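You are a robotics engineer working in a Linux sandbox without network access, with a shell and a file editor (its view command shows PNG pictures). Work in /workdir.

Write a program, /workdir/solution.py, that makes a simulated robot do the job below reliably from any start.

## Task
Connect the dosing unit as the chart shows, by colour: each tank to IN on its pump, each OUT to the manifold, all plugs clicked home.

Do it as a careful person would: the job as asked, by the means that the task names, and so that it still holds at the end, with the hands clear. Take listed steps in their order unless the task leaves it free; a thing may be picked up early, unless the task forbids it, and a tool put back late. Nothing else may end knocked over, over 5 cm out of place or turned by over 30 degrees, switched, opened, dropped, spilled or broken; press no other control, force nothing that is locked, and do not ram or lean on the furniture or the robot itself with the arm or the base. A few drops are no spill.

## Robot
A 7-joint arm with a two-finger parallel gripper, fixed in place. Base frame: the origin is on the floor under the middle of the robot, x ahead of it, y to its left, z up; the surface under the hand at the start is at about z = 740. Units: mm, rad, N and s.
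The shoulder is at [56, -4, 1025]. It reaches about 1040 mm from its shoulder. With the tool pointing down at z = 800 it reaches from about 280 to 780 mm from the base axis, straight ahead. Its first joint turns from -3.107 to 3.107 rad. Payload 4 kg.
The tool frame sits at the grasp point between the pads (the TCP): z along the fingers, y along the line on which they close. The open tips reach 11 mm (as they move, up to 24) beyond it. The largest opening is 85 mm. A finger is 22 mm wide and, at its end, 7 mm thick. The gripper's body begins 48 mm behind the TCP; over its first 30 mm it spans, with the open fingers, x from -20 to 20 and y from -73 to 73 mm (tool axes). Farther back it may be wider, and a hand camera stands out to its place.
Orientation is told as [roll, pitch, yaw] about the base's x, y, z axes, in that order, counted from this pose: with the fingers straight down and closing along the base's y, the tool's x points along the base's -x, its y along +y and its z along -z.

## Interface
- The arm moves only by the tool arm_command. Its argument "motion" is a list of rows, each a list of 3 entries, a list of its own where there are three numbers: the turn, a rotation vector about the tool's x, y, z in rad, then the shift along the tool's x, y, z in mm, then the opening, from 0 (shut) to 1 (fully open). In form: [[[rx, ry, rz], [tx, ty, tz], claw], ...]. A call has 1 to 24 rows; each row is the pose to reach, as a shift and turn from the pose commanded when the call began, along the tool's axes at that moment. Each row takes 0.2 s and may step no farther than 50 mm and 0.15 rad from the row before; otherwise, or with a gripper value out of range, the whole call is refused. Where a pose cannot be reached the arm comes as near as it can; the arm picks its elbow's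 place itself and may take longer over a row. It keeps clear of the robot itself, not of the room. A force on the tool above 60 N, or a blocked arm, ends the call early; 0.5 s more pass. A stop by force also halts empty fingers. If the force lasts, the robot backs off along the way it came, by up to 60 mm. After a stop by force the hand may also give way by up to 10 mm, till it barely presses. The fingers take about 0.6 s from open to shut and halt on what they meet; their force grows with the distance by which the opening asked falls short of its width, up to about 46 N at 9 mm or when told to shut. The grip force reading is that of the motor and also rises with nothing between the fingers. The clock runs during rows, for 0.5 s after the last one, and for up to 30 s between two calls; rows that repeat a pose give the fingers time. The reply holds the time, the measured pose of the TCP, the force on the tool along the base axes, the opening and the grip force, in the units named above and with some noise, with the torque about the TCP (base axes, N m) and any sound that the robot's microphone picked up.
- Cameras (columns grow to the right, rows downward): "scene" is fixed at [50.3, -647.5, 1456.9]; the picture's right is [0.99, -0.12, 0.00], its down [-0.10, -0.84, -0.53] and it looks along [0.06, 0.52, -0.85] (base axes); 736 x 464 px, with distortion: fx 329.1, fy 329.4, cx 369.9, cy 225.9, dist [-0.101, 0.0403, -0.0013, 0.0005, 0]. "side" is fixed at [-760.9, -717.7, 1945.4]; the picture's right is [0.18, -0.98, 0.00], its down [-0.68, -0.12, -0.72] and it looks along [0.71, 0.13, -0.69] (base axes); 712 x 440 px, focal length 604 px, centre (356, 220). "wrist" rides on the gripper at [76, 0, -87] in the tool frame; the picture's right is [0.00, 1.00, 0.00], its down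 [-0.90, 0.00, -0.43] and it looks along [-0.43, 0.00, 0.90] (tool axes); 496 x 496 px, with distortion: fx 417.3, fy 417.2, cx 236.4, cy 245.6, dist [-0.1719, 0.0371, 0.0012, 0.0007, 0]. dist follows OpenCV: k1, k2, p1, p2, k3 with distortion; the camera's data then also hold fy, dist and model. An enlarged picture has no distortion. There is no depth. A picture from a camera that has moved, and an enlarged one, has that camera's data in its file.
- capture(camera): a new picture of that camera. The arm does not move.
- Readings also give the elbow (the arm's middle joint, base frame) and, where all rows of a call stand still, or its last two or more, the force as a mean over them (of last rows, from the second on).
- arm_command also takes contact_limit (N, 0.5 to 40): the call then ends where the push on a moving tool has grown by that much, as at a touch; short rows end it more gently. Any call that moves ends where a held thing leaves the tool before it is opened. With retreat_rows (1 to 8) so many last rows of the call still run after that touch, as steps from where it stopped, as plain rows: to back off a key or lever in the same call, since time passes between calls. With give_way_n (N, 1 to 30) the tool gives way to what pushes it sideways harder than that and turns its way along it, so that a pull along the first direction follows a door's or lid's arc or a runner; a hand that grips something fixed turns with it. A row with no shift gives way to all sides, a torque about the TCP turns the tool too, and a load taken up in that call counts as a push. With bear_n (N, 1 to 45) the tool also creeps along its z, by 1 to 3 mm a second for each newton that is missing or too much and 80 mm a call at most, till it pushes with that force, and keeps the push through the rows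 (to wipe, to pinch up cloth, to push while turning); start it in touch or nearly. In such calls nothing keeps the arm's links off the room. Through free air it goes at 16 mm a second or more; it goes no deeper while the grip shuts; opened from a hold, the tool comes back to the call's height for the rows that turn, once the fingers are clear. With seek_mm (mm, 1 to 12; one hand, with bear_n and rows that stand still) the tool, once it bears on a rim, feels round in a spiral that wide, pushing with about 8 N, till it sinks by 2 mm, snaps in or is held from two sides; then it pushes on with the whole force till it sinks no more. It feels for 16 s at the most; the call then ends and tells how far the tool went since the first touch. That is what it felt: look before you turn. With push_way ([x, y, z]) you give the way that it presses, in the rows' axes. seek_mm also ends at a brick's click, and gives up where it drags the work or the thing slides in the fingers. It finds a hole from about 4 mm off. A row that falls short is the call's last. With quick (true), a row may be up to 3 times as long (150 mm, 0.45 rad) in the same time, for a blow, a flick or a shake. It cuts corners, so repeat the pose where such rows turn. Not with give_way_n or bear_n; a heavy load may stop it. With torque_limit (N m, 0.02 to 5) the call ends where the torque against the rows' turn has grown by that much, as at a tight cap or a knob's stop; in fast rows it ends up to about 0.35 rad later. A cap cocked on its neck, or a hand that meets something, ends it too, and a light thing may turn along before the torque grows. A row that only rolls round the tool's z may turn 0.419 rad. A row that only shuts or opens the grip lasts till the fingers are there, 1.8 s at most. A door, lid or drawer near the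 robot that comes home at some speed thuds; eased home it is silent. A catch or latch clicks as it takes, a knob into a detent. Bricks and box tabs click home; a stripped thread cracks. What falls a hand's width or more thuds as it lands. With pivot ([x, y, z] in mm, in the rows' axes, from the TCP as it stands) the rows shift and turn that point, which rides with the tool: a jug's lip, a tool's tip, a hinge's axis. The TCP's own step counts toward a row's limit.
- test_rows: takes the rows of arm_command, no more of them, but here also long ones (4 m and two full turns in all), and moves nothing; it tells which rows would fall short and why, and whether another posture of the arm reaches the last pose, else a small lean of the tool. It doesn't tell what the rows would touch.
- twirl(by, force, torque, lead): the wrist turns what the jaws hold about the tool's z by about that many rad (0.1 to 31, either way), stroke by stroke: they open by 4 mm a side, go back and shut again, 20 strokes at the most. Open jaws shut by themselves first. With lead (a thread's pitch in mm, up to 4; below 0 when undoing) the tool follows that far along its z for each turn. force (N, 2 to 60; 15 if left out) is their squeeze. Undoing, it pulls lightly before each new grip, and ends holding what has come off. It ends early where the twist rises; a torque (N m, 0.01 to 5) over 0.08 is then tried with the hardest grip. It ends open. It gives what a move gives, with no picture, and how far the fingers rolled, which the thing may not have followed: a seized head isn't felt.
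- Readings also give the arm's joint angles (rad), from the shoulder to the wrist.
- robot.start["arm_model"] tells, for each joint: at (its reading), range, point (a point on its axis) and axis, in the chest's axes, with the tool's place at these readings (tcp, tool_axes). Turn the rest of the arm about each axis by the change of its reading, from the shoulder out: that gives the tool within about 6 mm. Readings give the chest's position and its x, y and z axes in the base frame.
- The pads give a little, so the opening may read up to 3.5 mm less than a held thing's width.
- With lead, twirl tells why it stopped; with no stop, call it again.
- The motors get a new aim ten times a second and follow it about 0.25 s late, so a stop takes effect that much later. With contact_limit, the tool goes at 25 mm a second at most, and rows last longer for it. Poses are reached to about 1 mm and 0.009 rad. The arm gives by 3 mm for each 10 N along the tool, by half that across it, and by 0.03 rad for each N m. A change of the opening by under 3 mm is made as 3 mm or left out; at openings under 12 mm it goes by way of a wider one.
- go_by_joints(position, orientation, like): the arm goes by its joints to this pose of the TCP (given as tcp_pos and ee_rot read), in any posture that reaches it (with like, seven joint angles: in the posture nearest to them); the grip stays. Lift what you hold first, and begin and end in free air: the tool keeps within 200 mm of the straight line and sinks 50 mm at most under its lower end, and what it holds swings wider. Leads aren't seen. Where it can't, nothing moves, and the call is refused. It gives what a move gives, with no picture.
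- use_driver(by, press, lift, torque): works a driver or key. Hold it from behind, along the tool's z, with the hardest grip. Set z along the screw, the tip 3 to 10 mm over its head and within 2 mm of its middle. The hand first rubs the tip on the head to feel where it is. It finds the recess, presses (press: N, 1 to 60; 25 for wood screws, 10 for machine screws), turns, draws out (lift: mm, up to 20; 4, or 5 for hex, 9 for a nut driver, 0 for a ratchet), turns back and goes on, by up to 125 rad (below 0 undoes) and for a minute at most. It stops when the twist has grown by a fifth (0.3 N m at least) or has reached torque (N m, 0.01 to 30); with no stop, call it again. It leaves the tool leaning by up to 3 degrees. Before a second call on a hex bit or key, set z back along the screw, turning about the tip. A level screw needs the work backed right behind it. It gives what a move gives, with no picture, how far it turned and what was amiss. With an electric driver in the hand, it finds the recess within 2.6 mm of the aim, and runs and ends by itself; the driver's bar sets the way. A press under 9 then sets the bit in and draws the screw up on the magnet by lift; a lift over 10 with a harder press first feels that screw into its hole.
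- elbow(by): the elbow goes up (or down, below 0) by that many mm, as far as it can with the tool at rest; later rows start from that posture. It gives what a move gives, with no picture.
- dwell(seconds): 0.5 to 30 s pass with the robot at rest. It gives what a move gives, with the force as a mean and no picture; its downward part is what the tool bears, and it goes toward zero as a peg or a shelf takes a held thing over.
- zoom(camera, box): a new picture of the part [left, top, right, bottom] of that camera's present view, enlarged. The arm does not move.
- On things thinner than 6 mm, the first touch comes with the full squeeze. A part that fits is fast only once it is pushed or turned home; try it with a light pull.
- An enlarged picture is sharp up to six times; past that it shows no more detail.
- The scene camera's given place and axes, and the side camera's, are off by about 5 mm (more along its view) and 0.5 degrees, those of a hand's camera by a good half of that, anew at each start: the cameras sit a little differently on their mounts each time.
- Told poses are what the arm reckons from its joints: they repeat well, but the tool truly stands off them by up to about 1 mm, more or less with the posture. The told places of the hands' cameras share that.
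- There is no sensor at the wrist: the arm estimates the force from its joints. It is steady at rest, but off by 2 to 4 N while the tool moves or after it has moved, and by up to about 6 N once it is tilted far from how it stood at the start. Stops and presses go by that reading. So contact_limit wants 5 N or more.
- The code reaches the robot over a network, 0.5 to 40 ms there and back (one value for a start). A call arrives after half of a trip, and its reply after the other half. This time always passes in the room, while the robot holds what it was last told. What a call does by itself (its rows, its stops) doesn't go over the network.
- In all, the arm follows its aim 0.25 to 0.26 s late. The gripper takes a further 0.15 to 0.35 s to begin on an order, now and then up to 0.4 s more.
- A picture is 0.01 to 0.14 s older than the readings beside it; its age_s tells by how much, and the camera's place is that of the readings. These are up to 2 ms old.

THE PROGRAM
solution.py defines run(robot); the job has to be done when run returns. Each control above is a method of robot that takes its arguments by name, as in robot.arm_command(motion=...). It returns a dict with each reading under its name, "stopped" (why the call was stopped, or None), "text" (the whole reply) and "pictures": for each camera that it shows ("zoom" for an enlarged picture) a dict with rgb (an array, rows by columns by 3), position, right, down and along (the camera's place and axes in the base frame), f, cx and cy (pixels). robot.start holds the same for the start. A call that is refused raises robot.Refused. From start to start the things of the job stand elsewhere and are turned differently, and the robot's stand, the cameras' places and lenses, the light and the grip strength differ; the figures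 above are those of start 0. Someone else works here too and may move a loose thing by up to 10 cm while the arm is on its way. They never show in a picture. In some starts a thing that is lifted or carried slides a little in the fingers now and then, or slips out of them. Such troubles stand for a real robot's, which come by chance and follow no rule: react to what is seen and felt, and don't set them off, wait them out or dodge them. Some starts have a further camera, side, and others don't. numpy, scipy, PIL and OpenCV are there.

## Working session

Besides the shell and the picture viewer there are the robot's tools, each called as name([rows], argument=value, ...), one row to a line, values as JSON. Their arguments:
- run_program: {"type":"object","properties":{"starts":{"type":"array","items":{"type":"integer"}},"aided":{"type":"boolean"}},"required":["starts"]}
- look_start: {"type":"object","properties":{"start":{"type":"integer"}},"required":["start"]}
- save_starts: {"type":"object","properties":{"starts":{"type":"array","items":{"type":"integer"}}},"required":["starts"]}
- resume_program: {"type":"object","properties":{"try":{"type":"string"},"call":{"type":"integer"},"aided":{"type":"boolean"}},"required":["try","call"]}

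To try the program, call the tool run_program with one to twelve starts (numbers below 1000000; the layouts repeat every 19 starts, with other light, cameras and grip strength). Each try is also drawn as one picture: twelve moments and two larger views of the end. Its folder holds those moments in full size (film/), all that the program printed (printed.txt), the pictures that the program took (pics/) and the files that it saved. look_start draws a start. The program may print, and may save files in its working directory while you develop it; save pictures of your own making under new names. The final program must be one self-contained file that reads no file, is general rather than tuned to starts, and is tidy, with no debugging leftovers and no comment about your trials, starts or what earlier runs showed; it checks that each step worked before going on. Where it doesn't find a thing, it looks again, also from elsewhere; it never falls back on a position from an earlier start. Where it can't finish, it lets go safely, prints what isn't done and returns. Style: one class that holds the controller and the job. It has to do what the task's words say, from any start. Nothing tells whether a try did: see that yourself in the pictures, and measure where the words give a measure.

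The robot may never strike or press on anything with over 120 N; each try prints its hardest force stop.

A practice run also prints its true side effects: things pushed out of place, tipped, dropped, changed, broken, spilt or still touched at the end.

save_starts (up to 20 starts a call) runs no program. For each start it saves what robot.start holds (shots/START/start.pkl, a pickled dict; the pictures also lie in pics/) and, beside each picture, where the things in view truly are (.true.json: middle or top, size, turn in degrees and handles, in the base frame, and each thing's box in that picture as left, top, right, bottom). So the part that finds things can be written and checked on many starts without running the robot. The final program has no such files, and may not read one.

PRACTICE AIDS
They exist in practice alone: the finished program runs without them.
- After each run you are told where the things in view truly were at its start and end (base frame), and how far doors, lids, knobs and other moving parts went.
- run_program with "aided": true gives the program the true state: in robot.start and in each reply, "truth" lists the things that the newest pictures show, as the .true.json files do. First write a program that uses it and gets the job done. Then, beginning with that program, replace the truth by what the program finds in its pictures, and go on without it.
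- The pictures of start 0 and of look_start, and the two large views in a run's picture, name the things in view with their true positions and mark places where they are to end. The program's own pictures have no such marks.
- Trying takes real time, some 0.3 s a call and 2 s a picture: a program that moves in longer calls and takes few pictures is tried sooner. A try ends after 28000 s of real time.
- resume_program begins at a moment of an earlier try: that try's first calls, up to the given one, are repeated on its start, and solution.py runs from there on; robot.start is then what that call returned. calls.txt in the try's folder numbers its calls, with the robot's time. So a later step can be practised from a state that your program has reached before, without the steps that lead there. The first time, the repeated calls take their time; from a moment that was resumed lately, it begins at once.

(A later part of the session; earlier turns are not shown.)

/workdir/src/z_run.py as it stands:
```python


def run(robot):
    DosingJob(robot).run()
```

```bash
cd /workdir; ls; wc -l src/*.py; cat dev/build.sh; cat dev/z_dbg.py; cat dev/log.sh
```

```text
__pycache__
dev
pics
runs
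shots
solution.py
src
start0
  127 src/a_head.py
  324 src/b_arm.py
  269 src/c_unit.py
  286 src/d_see.py
  455 src/e_job.py
    4 src/z_run.py
 1465 total
cd /workdir; cat src/[a-y]_*.py src/z_run.py > solution.py; [ "$1" = dbg ] && cat dev/z_dbg.py >> solution.py; python3 -m py_compile solution.py; wc -l solution.py


# ---- DEV HARNESS
import pickle as _pk, time as _tm
np.set_printoptions(precision=1, suppress=True, linewidth=200)
def _d(job, v):
    if isinstance(v, Plug):
        m = v.mate
        return '%s%s/%d°%s' % (COLOURS[v.colour][0], job.to_unit(v.centre).round().astype(int).tolist(), np.degrees(wrap(v.yaw - job.facing)),
            '' if m is None else ('>S' if isinstance(m, Socket) else '>%d' % job.to_unit(m.centre)[0])) + ' s%.2f' % v.score
    if isinstance(v, Socket): return str(v)
    if isinstance(v, Grip): return 'grip%s w%d lean%d' % (job.to_unit(v.place).round().astype(int).tolist(), v.width, np.degrees(np.arcsin(-v.axes[2, 0])))
    if isinstance(v, float): return '%.2f' % v
    return None
class _Rob:
    def __init__(s, r): s.r = r; s.start = r.start; s.Refused = r.Refused; s.n = 0; s.t = 0
    def __getattr__(s, k):
        f = getattr(s.r, k)
        def g(**kw):
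            s.n += 1; rep = f(**kw); s.t = rep.get('clock', s.t)
            st = rep.get('stopped')
            if rep.get('heard') and not ('bear_n' in kw and rep['heard'] == 'snap') or (st and 'contact_limit' not in kw and 'seek_mm' not in kw): print('   #%d %s heard=%s stopped=%s F=%s' % (s.n, k, rep.get('heard'), st and st[:70], rep.get('force')))
            return rep
        return g
def _wrap(name, post=None, pre=True):
    f = getattr(DosingJob, name)
    def g(job, *a, **k):
        if pre: print('#%d t%.0f %s %s' % (job.robot.n + 1, job.robot.t, name, ' '.join(x for x in (_d(job, v) for v in a) if x)))
        r = f(job, *a, **k)
        if post: post(job, a, r)
        return r
    setattr(DosingJob, name, g)
def _state(job):
    d = {k: v for k, v in job.__dict__.items() if k not in ('robot', 'sockets', 'state', 'doubtful')}
    d['last_joints'] = job.joints()
    d['sockets'] = [(s.colour, s.role, s.place, s.filled) for s in job.sockets]
    return d
def _save(job, *_): _pk.dump(_state(job), open('job_%04d.pkl' % job.robot.n, 'wb'))
def _sv(job, a, r):
    print('    #%d n=%d -> %s %s' % (job.robot.n, len(r[2]), _d(job, r[0]), r[1])); _save(job)
def _mh(job, a, r):
    job._held = r; c0, a0 = a[0]; c, ax = r; top = np.cross(a0, [0, 1, 0]); d = c - c0
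    print('    #%d held d(along,top,side)=%.1f %.1f %.1f pitch %.1f yaw %.1f w=%.1f' % (job.robot.n, d @ a0, d @ top, d[1], np.degrees(ax @ top), np.degrees(ax[1]), job.state['grip_width']))
def _tip(job):
    p, R = job.pose(); held = job._held; s = min(job.sockets, key=lambda s: np.linalg.norm(s.place - p))
    return job.to_unit(p + R @ (held[0] + 28 * held[1])) - job.to_unit(s.place)
_f_press = DosingJob.press
def _press(job, pivot, force, **k):
    a = _tip(job); t = job.robot.t; r = _f_press(job, pivot, force, **k)
    s = min(job.sockets, key=lambda s: np.linalg.norm(s.place - job.pose()[0]))
    print('    #%d press %d %s snap=%s tip %s -> %s F=%s %.0fs%s' % (job.robot.n, force, k or '', r, a, _tip(job), np.array(job.state['force']) @ job.unit_axes, job.robot.t - t, ''))
    return r
DosingJob.press = _press
_wrap('calibrate', lambda j, a, r: (print('    err', j.camera_error * [1, 1, 1, 1000, 1000, 1000], 'bench %.1f dist %.0f facing %.0f' % (j.bench, j.origin @ j.inward[:2], np.degrees(j.facing))), _save(j)))
_wrap('choose', _sv, False); _wrap('connect'); _wrap('relocate'); _wrap('shift'); _wrap('press_home'); _wrap('put_down')
_wrap('take_hold', lambda j, a, r: print('    #%d %s dz %.1f width %.1f' % (j.robot.n, _d(j, a[0]), j.pose()[0][2] - a[0].place[2], j.state['grip_width'])), False)
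_wrap('fit_plug', lambda j, a, r: len(a[1]) > 1 and print('    #%d 2view %s moved %s pitch %.0f' % (j.robot.n, _d(j, r), j.to_unit(r.centre) - j.to_unit(a[0].centre), np.degrees(r.axis[2]))), False)
_wrap('measure_held', _mh, False);
_wrap('seat_gap', lambda j, a, r: print('    #%d gap %s %s' % (j.robot.n, a[0], r if r is None else round(r, 1))), False)
def run(robot):
    job = DosingJob(_Rob(robot))
    try:
        job.run()
    finally:
        print('END t%.0f cpu %.0f filled %d' % (job.robot.t, _tm.process_time(), sum(s.filled for s in job.sockets)))
# usage: dev/log.sh runprefix : one-line summary per run
for d in /workdir/runs/$1*; do echo "$(basename $d): conn $(grep -c ' connect ' $d/printed.txt) reloc $(grep -c ' relocate ' $d/printed.txt) presshome $(grep -c ' press_home ' $d/printed.txt) trouble $(grep -c 'Trying again' $d/printed.txt) pop $(grep -c 'pop' $d/printed.txt) $(grep '^END' $d/printed.txt) $(grep -E 'Error|Traceback' $d/printed.txt | tail -1)"; done
```

```bash
cd /workdir; cat src/a_head.py src/b_arm.py
```

```text
"""Connects the six hoses of the dosing unit, by colour: tank to IN, OUT to the manifold.

All seeing is done with the wrist camera. Lengths are in mm, angles in rad, points in the base
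frame. "Unit coordinates" are (along the row of sockets, out from their face, up from the bench).
"""
from dataclasses import dataclass, replace

import cv2
import numpy as np
from scipy.ndimage import map_coordinates
from scipy.optimize import least_squares
from scipy.spatial.transform import Rotation

UP = np.array([0.0, 0.0, 1.0])
DOWN_POSE = np.diag([-1.0, 1.0, -1.0])
FULL_OPENING = 85.0
SWIVELS = np.radians(np.arange(-60.0, 61.0, 5.0))
STAND_POLE = np.array([-58.0, 165.0])
RAISED_ARM = [0.15, 0.0, 0.95]

COLOURS = ("yellow", "blue", "green")
HUES = np.array([53.0, 215.0, 122.0], np.float32)
HUE_WIDTHS = np.array([20.0, 28.0, 40.0], np.float32)
SATURATIONS = np.array([0.82, 0.75, 0.68], np.float32)

ROLES = ("tank", "IN", "OUT", "manifold")
BENCH_GUESS = 740.0
SOCKET_HEIGHT = 45.0
RING_RADII = (7.2, 12.2)

# A plug is a coloured barrel with a nipple ahead of it and a white collar behind it.
BARREL_RADIUS, BARREL_HALF = 8.0, 14.0
NIPPLE_LENGTH, COLLAR_LENGTH, COLLAR_RADIUS = 14.0, 10.0, 5.4
HOSE_RADIUS, HOSE_LENGTH = 3.0, 402.0
TRACE_STEP = 5.0

# A plug is taken with the hand leaning, so that the hand later stays clear of the unit. The
# fingers' lowest corner then lies behind and under the barrel's middle.
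LEAN, GRIP_BACK, GRIP_LOW = np.radians(32.0), 11.0, 7.3
FINGER_HALF, FINGER_THICKNESS = 11.0, 7.0
BARREL_OPENING, HOSE_OPENING = 23.0, 16.0
CARRY_HEIGHT, APPROACH_HEIGHT = 82.0, 75.0
PUSH_FORCES, SEAT_TOLERANCE = (20, 32, 45), 1.3

# The map of the bench, in unit coordinates: its corner, its size in cells, and a cell's width.
MAP_CORNER, MAP_SHAPE, MAP_CELL = np.array([-300.0, 0.0]), (250, 660), 2.0


class Trouble(Exception):
    """A step did not work out; the job can go on from a fresh look."""


@dataclass(eq=False)
class Socket:
    colour: int
    role: str
    place: np.ndarray
    filled: bool = False
    home: bool = False
    partner: "Socket" = None

    def __str__(self):
        return f"{COLOURS[self.colour]} {self.role}"


@dataclass(eq=False)
class Plug:
    colour: int
    centre: np.ndarray
    axis: np.ndarray
    score: float = 0.0
    hose: np.ndarray = None
    covered: float = 0.0
    mate: object = None

    @property
    def yaw(self):
        return np.arctan2(self.axis[1], self.axis[0])

    @property
    def tail(self):
        return self.centre - (BARREL_HALF + COLLAR_LENGTH) * self.axis


@dataclass(eq=False)
class Grip:
    place: np.ndarray
    axes: np.ndarray
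    opening: float
    width: float


def unit(v):
    return v / np.maximum(np.linalg.norm(v, axis=-1, keepdims=True), 1e-9)


def wrap(angle):
    return (angle + np.pi) % (2 * np.pi) - np.pi


def heading(yaw, pitch=0.0):
    return np.stack([np.cos(yaw) * np.cos(pitch), np.sin(yaw) * np.cos(pitch),
                     np.sin(pitch) + 0 * yaw], -1)


def turn(axis, angle):
    """Rotation matrices about x, y or z (axis 0, 1 or 2)."""
    angle = np.asarray(angle, float)
    i, j = (axis + 1) % 3, (axis + 2) % 3
    m = np.zeros(angle.shape + (3, 3))
    m[..., axis, axis] = 1
    m[..., i, i] = m[..., j, j] = np.cos(angle)
    m[..., j, i] = np.sin(angle)
    m[..., i, j] = -np.sin(angle)
    return m


def hand_axes(yaw, lean):
    """Tool axes with the fingers leaning from straight down toward yaw, the camera behind."""
    return turn(2, yaw) @ turn(1, -lean) @ DOWN_POSE


def sample(image, pixels):
    """Values of a one-channel image at (column, row) places; 0 outside it."""
    return map_coordinates(image, [pixels[..., 1], pixels[..., 0]], order=1)


class DosingJob:
    """Controller and job."""

    def __init__(self, robot):
        self.robot = robot
        self.state = robot.start
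        self.aim = self.pose()
        self.opening = FULL_OPENING
        self.sounds = []
        self.bench = BENCH_GUESS
        self.sockets = []
        self.origin = self.unit_axes = self.inward = self.facing = self.middle = None
        self.camera_error = np.zeros(6)
        self.setbacks = []
        self.doubtful = []
        self.read_arm_model()
        self.read_camera()

    # ------------------------------------------------------------------ kinematics

    def read_arm_model(self):
        """Brings the arm's joint axes to the base frame, with all joints at zero."""
        model = self.state["arm_model"]
        chest = np.array(self.state["chest axes"]).T
        origin = np.array(self.state["chest position"])
        self.low, self.high = np.array(model["range"]).T
        self.pivots = np.array(model["point"]) @ chest.T + origin
        self.axes = unit(np.array(model["axis"]) @ chest.T)
        self.home = chest @ model["tcp"] + origin, chest @ np.array(model["tool_axes"]).T
        place, axes, self.pivots, self.axes = self.forward(-np.array(model["at"]))
        self.home = place, axes
        self.shoulder = np.append(self.pivots[0, :2], self.pivots[1, 2])
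        self.lengths = np.diff([*self.pivots[1::2, 2], place[2]])

    def forward(self, joints):
        """TCP, tool axes, and a point and the direction of each joint's axis."""
        rotation, shift, points, axes = np.eye(3), np.zeros(3), [], []
        for point, axis, angle in zip(self.pivots, self.axes, joints):
            points.append(rotation @ point + shift)
            axes.append(rotation @ axis)
            step = cv2.Rodrigues(axis * angle)[0]
            shift = shift + rotation @ (point - step @ point)
            rotation = rotation @ step
        return (rotation @ self.home[0] + shift, rotation @ self.home[1],
                np.array(points), np.array(axes))

    def postures(self, place, axes):
        """Joint angles for each elbow swivel and both wrist flips, and what each costs."""
        upper, fore, hand = self.lengths
        reach = place - hand * axes[:, 2] - self.shoulder
        span = np.linalg.norm(reach)
        ahead = reach / span
        left = unit(np.cross(UP, ahead))
        along = (upper ** 2 - fore ** 2 + span ** 2) / (2 * span)
        out = np.sqrt(max(upper ** 2 - along ** 2, 1.0))
        elbow = along * ahead + out * (np.outer(np.cos(SWIVELS), np.cross(ahead, left))
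                                       + np.outer(np.sin(SWIVELS), left))
        q1, q2 = np.arctan2(elbow[:, 1], elbow[:, 0]), np.arccos(unit(elbow)[:, 2])
        frame = turn(2, q1) @ turn(1, q2)
        forearm = np.einsum("nji,nj->ni", frame, unit(reach - elbow))
        q3 = -np.arctan2(forearm[:, 1], forearm[:, 0])
        q4 = np.arccos(np.clip(forearm[:, 2], -1, 1))
        frame = frame @ turn(2, -q3) @ turn(1, q4)
        wrist = frame.transpose(0, 2, 1) @ axes @ self.home[1].T
        q5 = -np.arctan2(wrist[:, 1, 2], wrist[:, 0, 2])
        q6 = np.arccos(np.clip(wrist[:, 2, 2], -1, 1))
        q7 = -np.arctan2(wrist[:, 2, 1], -wrist[:, 2, 0])
        joints = wrap(np.vstack([np.stack([q1, q2, q3, q4, q5, q6, q7], 1),
                                 np.stack([q1, q2, q3, q4, q5 + np.pi, -q6, q7 + np.pi], 1)]))
        margin = np.minimum(joints - self.low, self.high - joints) * [1, 1, 1, 4, 1, 1, 1]
        bend = np.abs(joints[:, 5])
        elbow = np.tile(elbow + self.shoulder, (2, 1))
        pole = np.linalg.norm(elbow[:, :2] - STAND_POLE, axis=1)
        cost = (1.5 * np.tile(SWIVELS, 2) ** 2 + 8 * (np.maximum(0, 0.5 - margin) ** 2).sum(1)
                + 8 * np.maximum(0, 0.6 - bend) ** 2 + 6 * np.maximum(0, 0.35 - joints[:, 1]) ** 2
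                + (np.maximum(0, 220 - pole) / 60) ** 2)
        cost[(margin.min(1) < 0.14) | (bend < 0.2) | (joints[:, 1] < 0.1) | (pole < 150)
             | (elbow[:, 2] < self.bench + 380) | (span > upper + fore - 12)] = np.inf
        return joints, cost

    @staticmethod
    def between(start, end):
        """Poses at small steps on the straight way from start to end, without the first."""
        twist = Rotation.from_matrix(start[1].T @ end[1]).as_rotvec()
        shift = end[0] - start[0]
        count = int(max(np.linalg.norm(shift) / 50, np.linalg.norm(twist) / 0.25)) + 1
        return [(start[0] + part * shift, start[1] @ cv2.Rodrigues(part * twist)[0])
                for part in np.arange(1, count + 1) / count]

    def plan(self, poses, first=None, pull=0.0):
        """Smoothly joined postures through the poses, as (cost, joints at each pose, whole way).

        With first, the way begins in that posture; with pull, near the present one. None if no
        such way exists.
        """
        way, marks = [poses[0]], [0]
        for start, end in zip(poses, poses[1:]):
            way += self.between(start, end)
            marks.append(len(way) - 1)
        if first is None:
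            joints, total = self.postures(*way[0])
            total = total + pull * np.abs(joints - self.joints()).sum(1)
        else:
            joints, total = np.array([first]), np.zeros(1)
        layers, links = [joints], []
        for pose in way[1:]:
            joints, cost = self.postures(*pose)
            step = np.abs(joints[:, None] - layers[-1][None])
            options = total + np.where(step.max(2) < 0.8, (step ** 2).sum(2), np.inf)
            links.append(options.argmin(1))
            total = options.min(1) + cost * 3 / len(way)
            layers.append(joints)
            if not np.isfinite(total).any():
                return None
        if not np.isfinite(total).any():
            return None
        picks = [total.argmin()]
        for link in reversed(links):
            picks.append(link[picks[-1]])
        chain = [layer[pick] for layer, pick in zip(layers, reversed(picks))]
        return total.min(), [chain[mark] for mark in marks], list(zip(way, chain))

    def solve(self, place, axes, joints):
        """Polishes nearly right joint angles so that they give the pose exactly."""
        for _ in range(4):
            at, facing, points, spins = self.forward(joints)
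            error = np.append((place - at) / 300, Rotation.from_matrix(axes @ facing.T).as_rotvec())
            jacobian = np.vstack([np.cross(spins, at - points).T / 300, spins.T])
            joints = joints + jacobian.T @ np.linalg.solve(
                jacobian @ jacobian.T + 1e-4 * np.eye(6), error)
        return joints

    # ------------------------------------------------------------------ obstacles

    @staticmethod
    def tip_length(opening):
        """How far the finger tips reach beyond the TCP."""
        return 24.0 - 57.0 + np.sqrt(57.0 ** 2 - (opening / 2 - 6.0) ** 2)

    def hand_points(self, opening):
        """Points on the surface of the hand and wrist, in the tool frame."""
        tip, gap = self.tip_length(opening), opening / 2
        sections = [(tip, 11, gap, gap + 7), (tip - 12, 11, gap, gap + 8),
                    (tip - 24, 11, gap, gap + 14), (tip - 36, 12, gap, gap + 20),
                    (tip - 46, 17, gap, gap + 26), (tip - 58, 19, 0, gap / 2 + 48),
                    (-48, 20, 0, gap / 4 + 63), (-62, 20, 0, gap / 4 + 63),
                    (-78, 20, 0, gap / 4 + 63)]
        points = [(x * wide, side * y, z) for z, wide, inner, outer in sections
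                  for x in (-1, 0, 1) for side in (-1, 1) for y in np.linspace(inner, outer, 3)]
        points += [(radius * np.cos(a), radius * np.sin(a), z)
                   for z, radius in ((-80, 38), (-105, 39), (-135, 40), (-170, 45), (-220, 45),
                                     (-270, 47), (-320, 50))
                   for a in np.arange(12) * np.pi / 6]
        for xs, wide, zs in (((-54, -38), 20, (-88, -110, -135)), ((62, 102), 17, (-75, -115)),
                             ((50, 86), 47, (-140, -190))):
            points += [(x, y, z) for x in xs for y in (-wide, 0, wide) for z in zs]
        return np.array(points, float)

    def to_unit(self, points):
        return (points - np.append(self.origin, self.bench)) @ self.unit_axes

    def from_unit(self, along, out, height):
        return np.append(self.origin, self.bench) + self.unit_axes @ [along, out, height]

    def obstacles(self):
        """The unit, the things behind it and the seated plugs, as boxes in unit coordinates."""
        at = {role: sorted(self.to_unit(s.place)[0] for s in self.sockets if s.role == role)
              for role in ROLES}
        tanks, manifold = at["tank"], at["manifold"]
        boxes = [(tanks[0] - 60, manifold[-1] + 40, 0, 0, 135),
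                 (tanks[0] - 60, at["OUT"][-1] + 35, 0, 0, 220),
                 (tanks[0] - 60, tanks[-1] + 55, 9, 0, 26),
                 (tanks[0] - 60, tanks[-1] + 55, 4, 125, 155),
                 (tanks[0] - 400, tanks[0], -40, 0, 160),
                 (at["OUT"][-1], manifold[-1] + 500, -30, 0, 200),
                 (at["IN"][-1], manifold[-1] + 500, -80, 0, 400)]
        for pair in zip(at["IN"], at["OUT"]):
            middle = np.mean(pair)
            boxes += [(middle - 36, middle + 36, 18, 80, 151), (middle - 28, middle + 28, 22, 92, 138)]
        for socket in self.sockets:
            if socket.filled:
                along = self.to_unit(socket.place)[0]
                boxes.append((along - 8, along + 8, 40, SOCKET_HEIGHT - 8, SOCKET_HEIGHT + 8))
        boxes = np.array(boxes, float)
        back = np.where(boxes[:, 3] == SOCKET_HEIGHT - 8, 0.0, -600.0)
        return np.stack([boxes[:, 0], back, boxes[:, 3]], 1), boxes[:, [1, 2, 4]]

    def clearance(self, points, boxes=None):
        """How far the nearest of the points (last but one axis) stays from any obstacle."""
        if not self.sockets:
            return (points[..., 2] - self.bench - 230).min(-1)
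        low, high = boxes or self.obstacles()
        local = self.to_unit(points)[..., None, :]
        return np.maximum(low - local, local - high).max(-1).min((-1, -2))

    def swing_is_clear(self, start, end, floor):
        """Whether the hand stays clear, and over the floor height, on a straight joint move."""
        shape = self.hand_points(self.opening)
        frames = [self.forward(start + part * (end - start))
                  for part in np.linspace(0, 1, int(np.abs(end - start).max() / 0.06) + 3)]
        hands = np.array([shape @ axes.T + place for place, axes, _, _ in frames])
        gaps, lows = self.clearance(hands), hands[..., 2].min(1)
        pole = min(np.linalg.norm(points[3, :2] - STAND_POLE) for _, _, points, _ in frames)
        return (gaps.min() > min(25.0, gaps[0] - 2, gaps[-1] - 2) and pole > 120
                and lows.min() > min(floor, lows[0] - 3, lows[-1] - 3))

    # ------------------------------------------------------------------ moving

    def pose(self):
        return (np.array(self.state["tcp_pos"], float),
                Rotation.from_euler("xyz", self.state["ee_rot"]).as_matrix() @ DOWN_POSE)

    def joints(self):
        return np.array(self.state["joint angles"], float)

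    def take(self, reply, aim):
        """Keeps a reply, the sounds in it, and the pose that is commanded after it."""
        self.state = reply
        if reply.get("heard"):
            self.sounds.append(str(reply["heard"]))
        reached = self.pose()
        settled = aim and not reply["stopped"] and np.linalg.norm(reached[0] - aim[0]) < 3
        self.aim = aim if settled else reached
        return reply

    def swing(self, place, axes, joints):
        """One move by the joints into the given posture; in parts, if the whole is refused."""
        angles = Rotation.from_matrix(axes @ DOWN_POSE).as_euler("xyz")
        try:
            reply = self.robot.go_by_joints(position=place.tolist(), orientation=angles.tolist(),
                                            like=joints.tolist())
        except self.robot.Refused as refusal:
            here = self.joints()
            if np.abs(joints - here).max() < 1.0:
                raise Trouble(f"a move was refused: {refusal}") from None
            for via in (here + (joints - here) / 3, here + (joints - here) * 2 / 3):
                self.swing(*self.forward(via)[:2], via)
            return self.swing(place, axes, joints)
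        if self.take(reply, (place, axes))["stopped"]:
            raise Trouble(f"a move stopped: {reply['stopped']}")

    def follow(self, way, slack):
        """Goes along a planned way in as few joint moves as keep the TCP within slack of it."""
        places = np.array([pose[0] for pose, _ in way])
        starts, legs = places[:-1], np.diff(places, axis=0)
        done = 0
        while done < len(way) - 1:
            here = self.joints()
            for goal in range(len(way) - 1, done, -1):
                pose, joints = way[goal]
                joints = self.solve(*pose, joints)
                track = np.array([self.forward(here + part * (joints - here))[0]
                                  for part in np.linspace(0.1, 0.9, 7)])[:, None] - starts
                share = np.clip((track * legs).sum(2) / ((legs ** 2).sum(1) + 1e-6), 0, 1)
                stray = np.linalg.norm(track - share[..., None] * legs, axis=2).min(1).max()
                if stray < slack and self.swing_is_clear(here, joints, self.bench + 70):
                    break
            self.swing(*pose, joints)
            done = goal

    def travel(self, place, axes, joints=None):
        """Takes the empty hand through free air to a pose, by way of high poses if need be."""
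        if joints is None:
            options, cost = self.postures(place, axes)
            if not np.isfinite(cost).any():
                raise Trouble("a pose is out of reach")
            joints = options[np.argmin(cost + 0.4 * np.abs(options - self.joints()).sum(1))]
        goal = self.solve(place, axes, joints)
        floor = self.bench + 80
        if self.swing_is_clear(self.joints(), goal, floor):
            return self.swing(place, axes, goal)
        direct = self.plan([(place, axes), self.pose()], first=joints)
        if direct and np.abs(direct[1][-1] - self.joints()).max() < 0.8:
            shape = self.hand_points(self.opening)
            gaps = self.clearance(np.array([shape @ r.T + p for (p, r), _ in direct[2]]))
            if gaps.min() > min(25.0, gaps[0] - 2, gaps[-1] - 2):
                return self.follow(direct[2][::-1], 15.0)
        ends = (self.pose(), self.joints()), ((place, axes), joints)
        climbs = [[self.climb(*end, height) or [end] for end in ends] for height in (200, 280, 360)]
        for raised in (False, True):
            for rise, fall in climbs:
                tops = [rise[-1][1], self.solve(*fall[-1][0], fall[-1][1])]
                vias = [np.concatenate([top[:1], RAISED_ARM, top[4:]]) for top in tops if raised]
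                chain = [tops[0], *vias, tops[1]]
                if all(self.swing_is_clear(a, b, floor + 40) for a, b in zip(chain, chain[1:])):
                    self.follow(rise, 20.0)
                    for via in vias:
                        self.swing(*self.forward(via)[:2], via)
                    self.swing(*fall[-1][0], tops[1])
                    return self.follow(fall[::-1], 20.0)
        raise Trouble("found no free way for the arm")

    def climb(self, pose, joints, height):
        """A planned way from a posture up to a height over the bench, away from the unit."""
        place, axes = pose
        top = np.append(place[:2], max(place[2], self.bench + height))
        if self.sockets:
            top = top + self.unit_axes[:, 1] * max(0.0, 90 - self.to_unit(top)[1])
        upright = hand_axes(np.arctan2(-axes[0, 1], axes[1, 1]), 0.0)
        for facing in (axes, upright):
            found = self.plan([pose, (top, facing)], first=joints)
            if found:
                return found[2]
        return None

    def slide(self, place, axes=None, step=30.0, **options):
        """A short straight move of the TCP."""
        start, facing = self.aim
        axes = facing if axes is None else axes
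        shift = facing.T @ (place - start)
        twist = Rotation.from_matrix(facing.T @ axes).as_rotvec()
        count = min(24, int(max(np.linalg.norm(shift) / step, np.linalg.norm(twist) / 0.1)) + 1)
        rows = [[(twist * part).tolist(), (shift * part).tolist(), self.opening / FULL_OPENING]
                for part in np.arange(1, count + 1) / count]
        return self.take(self.robot.arm_command(motion=rows, **options), (place, axes))

    def set_opening(self, opening):
        """Opens or shuts the fingers and gives the width that they reach."""
        self.opening = float(opening)
        return self.slide(self.aim[0])["grip_width"]

    def settle(self):
        self.take(self.robot.dwell(seconds=0.5), self.aim)
```

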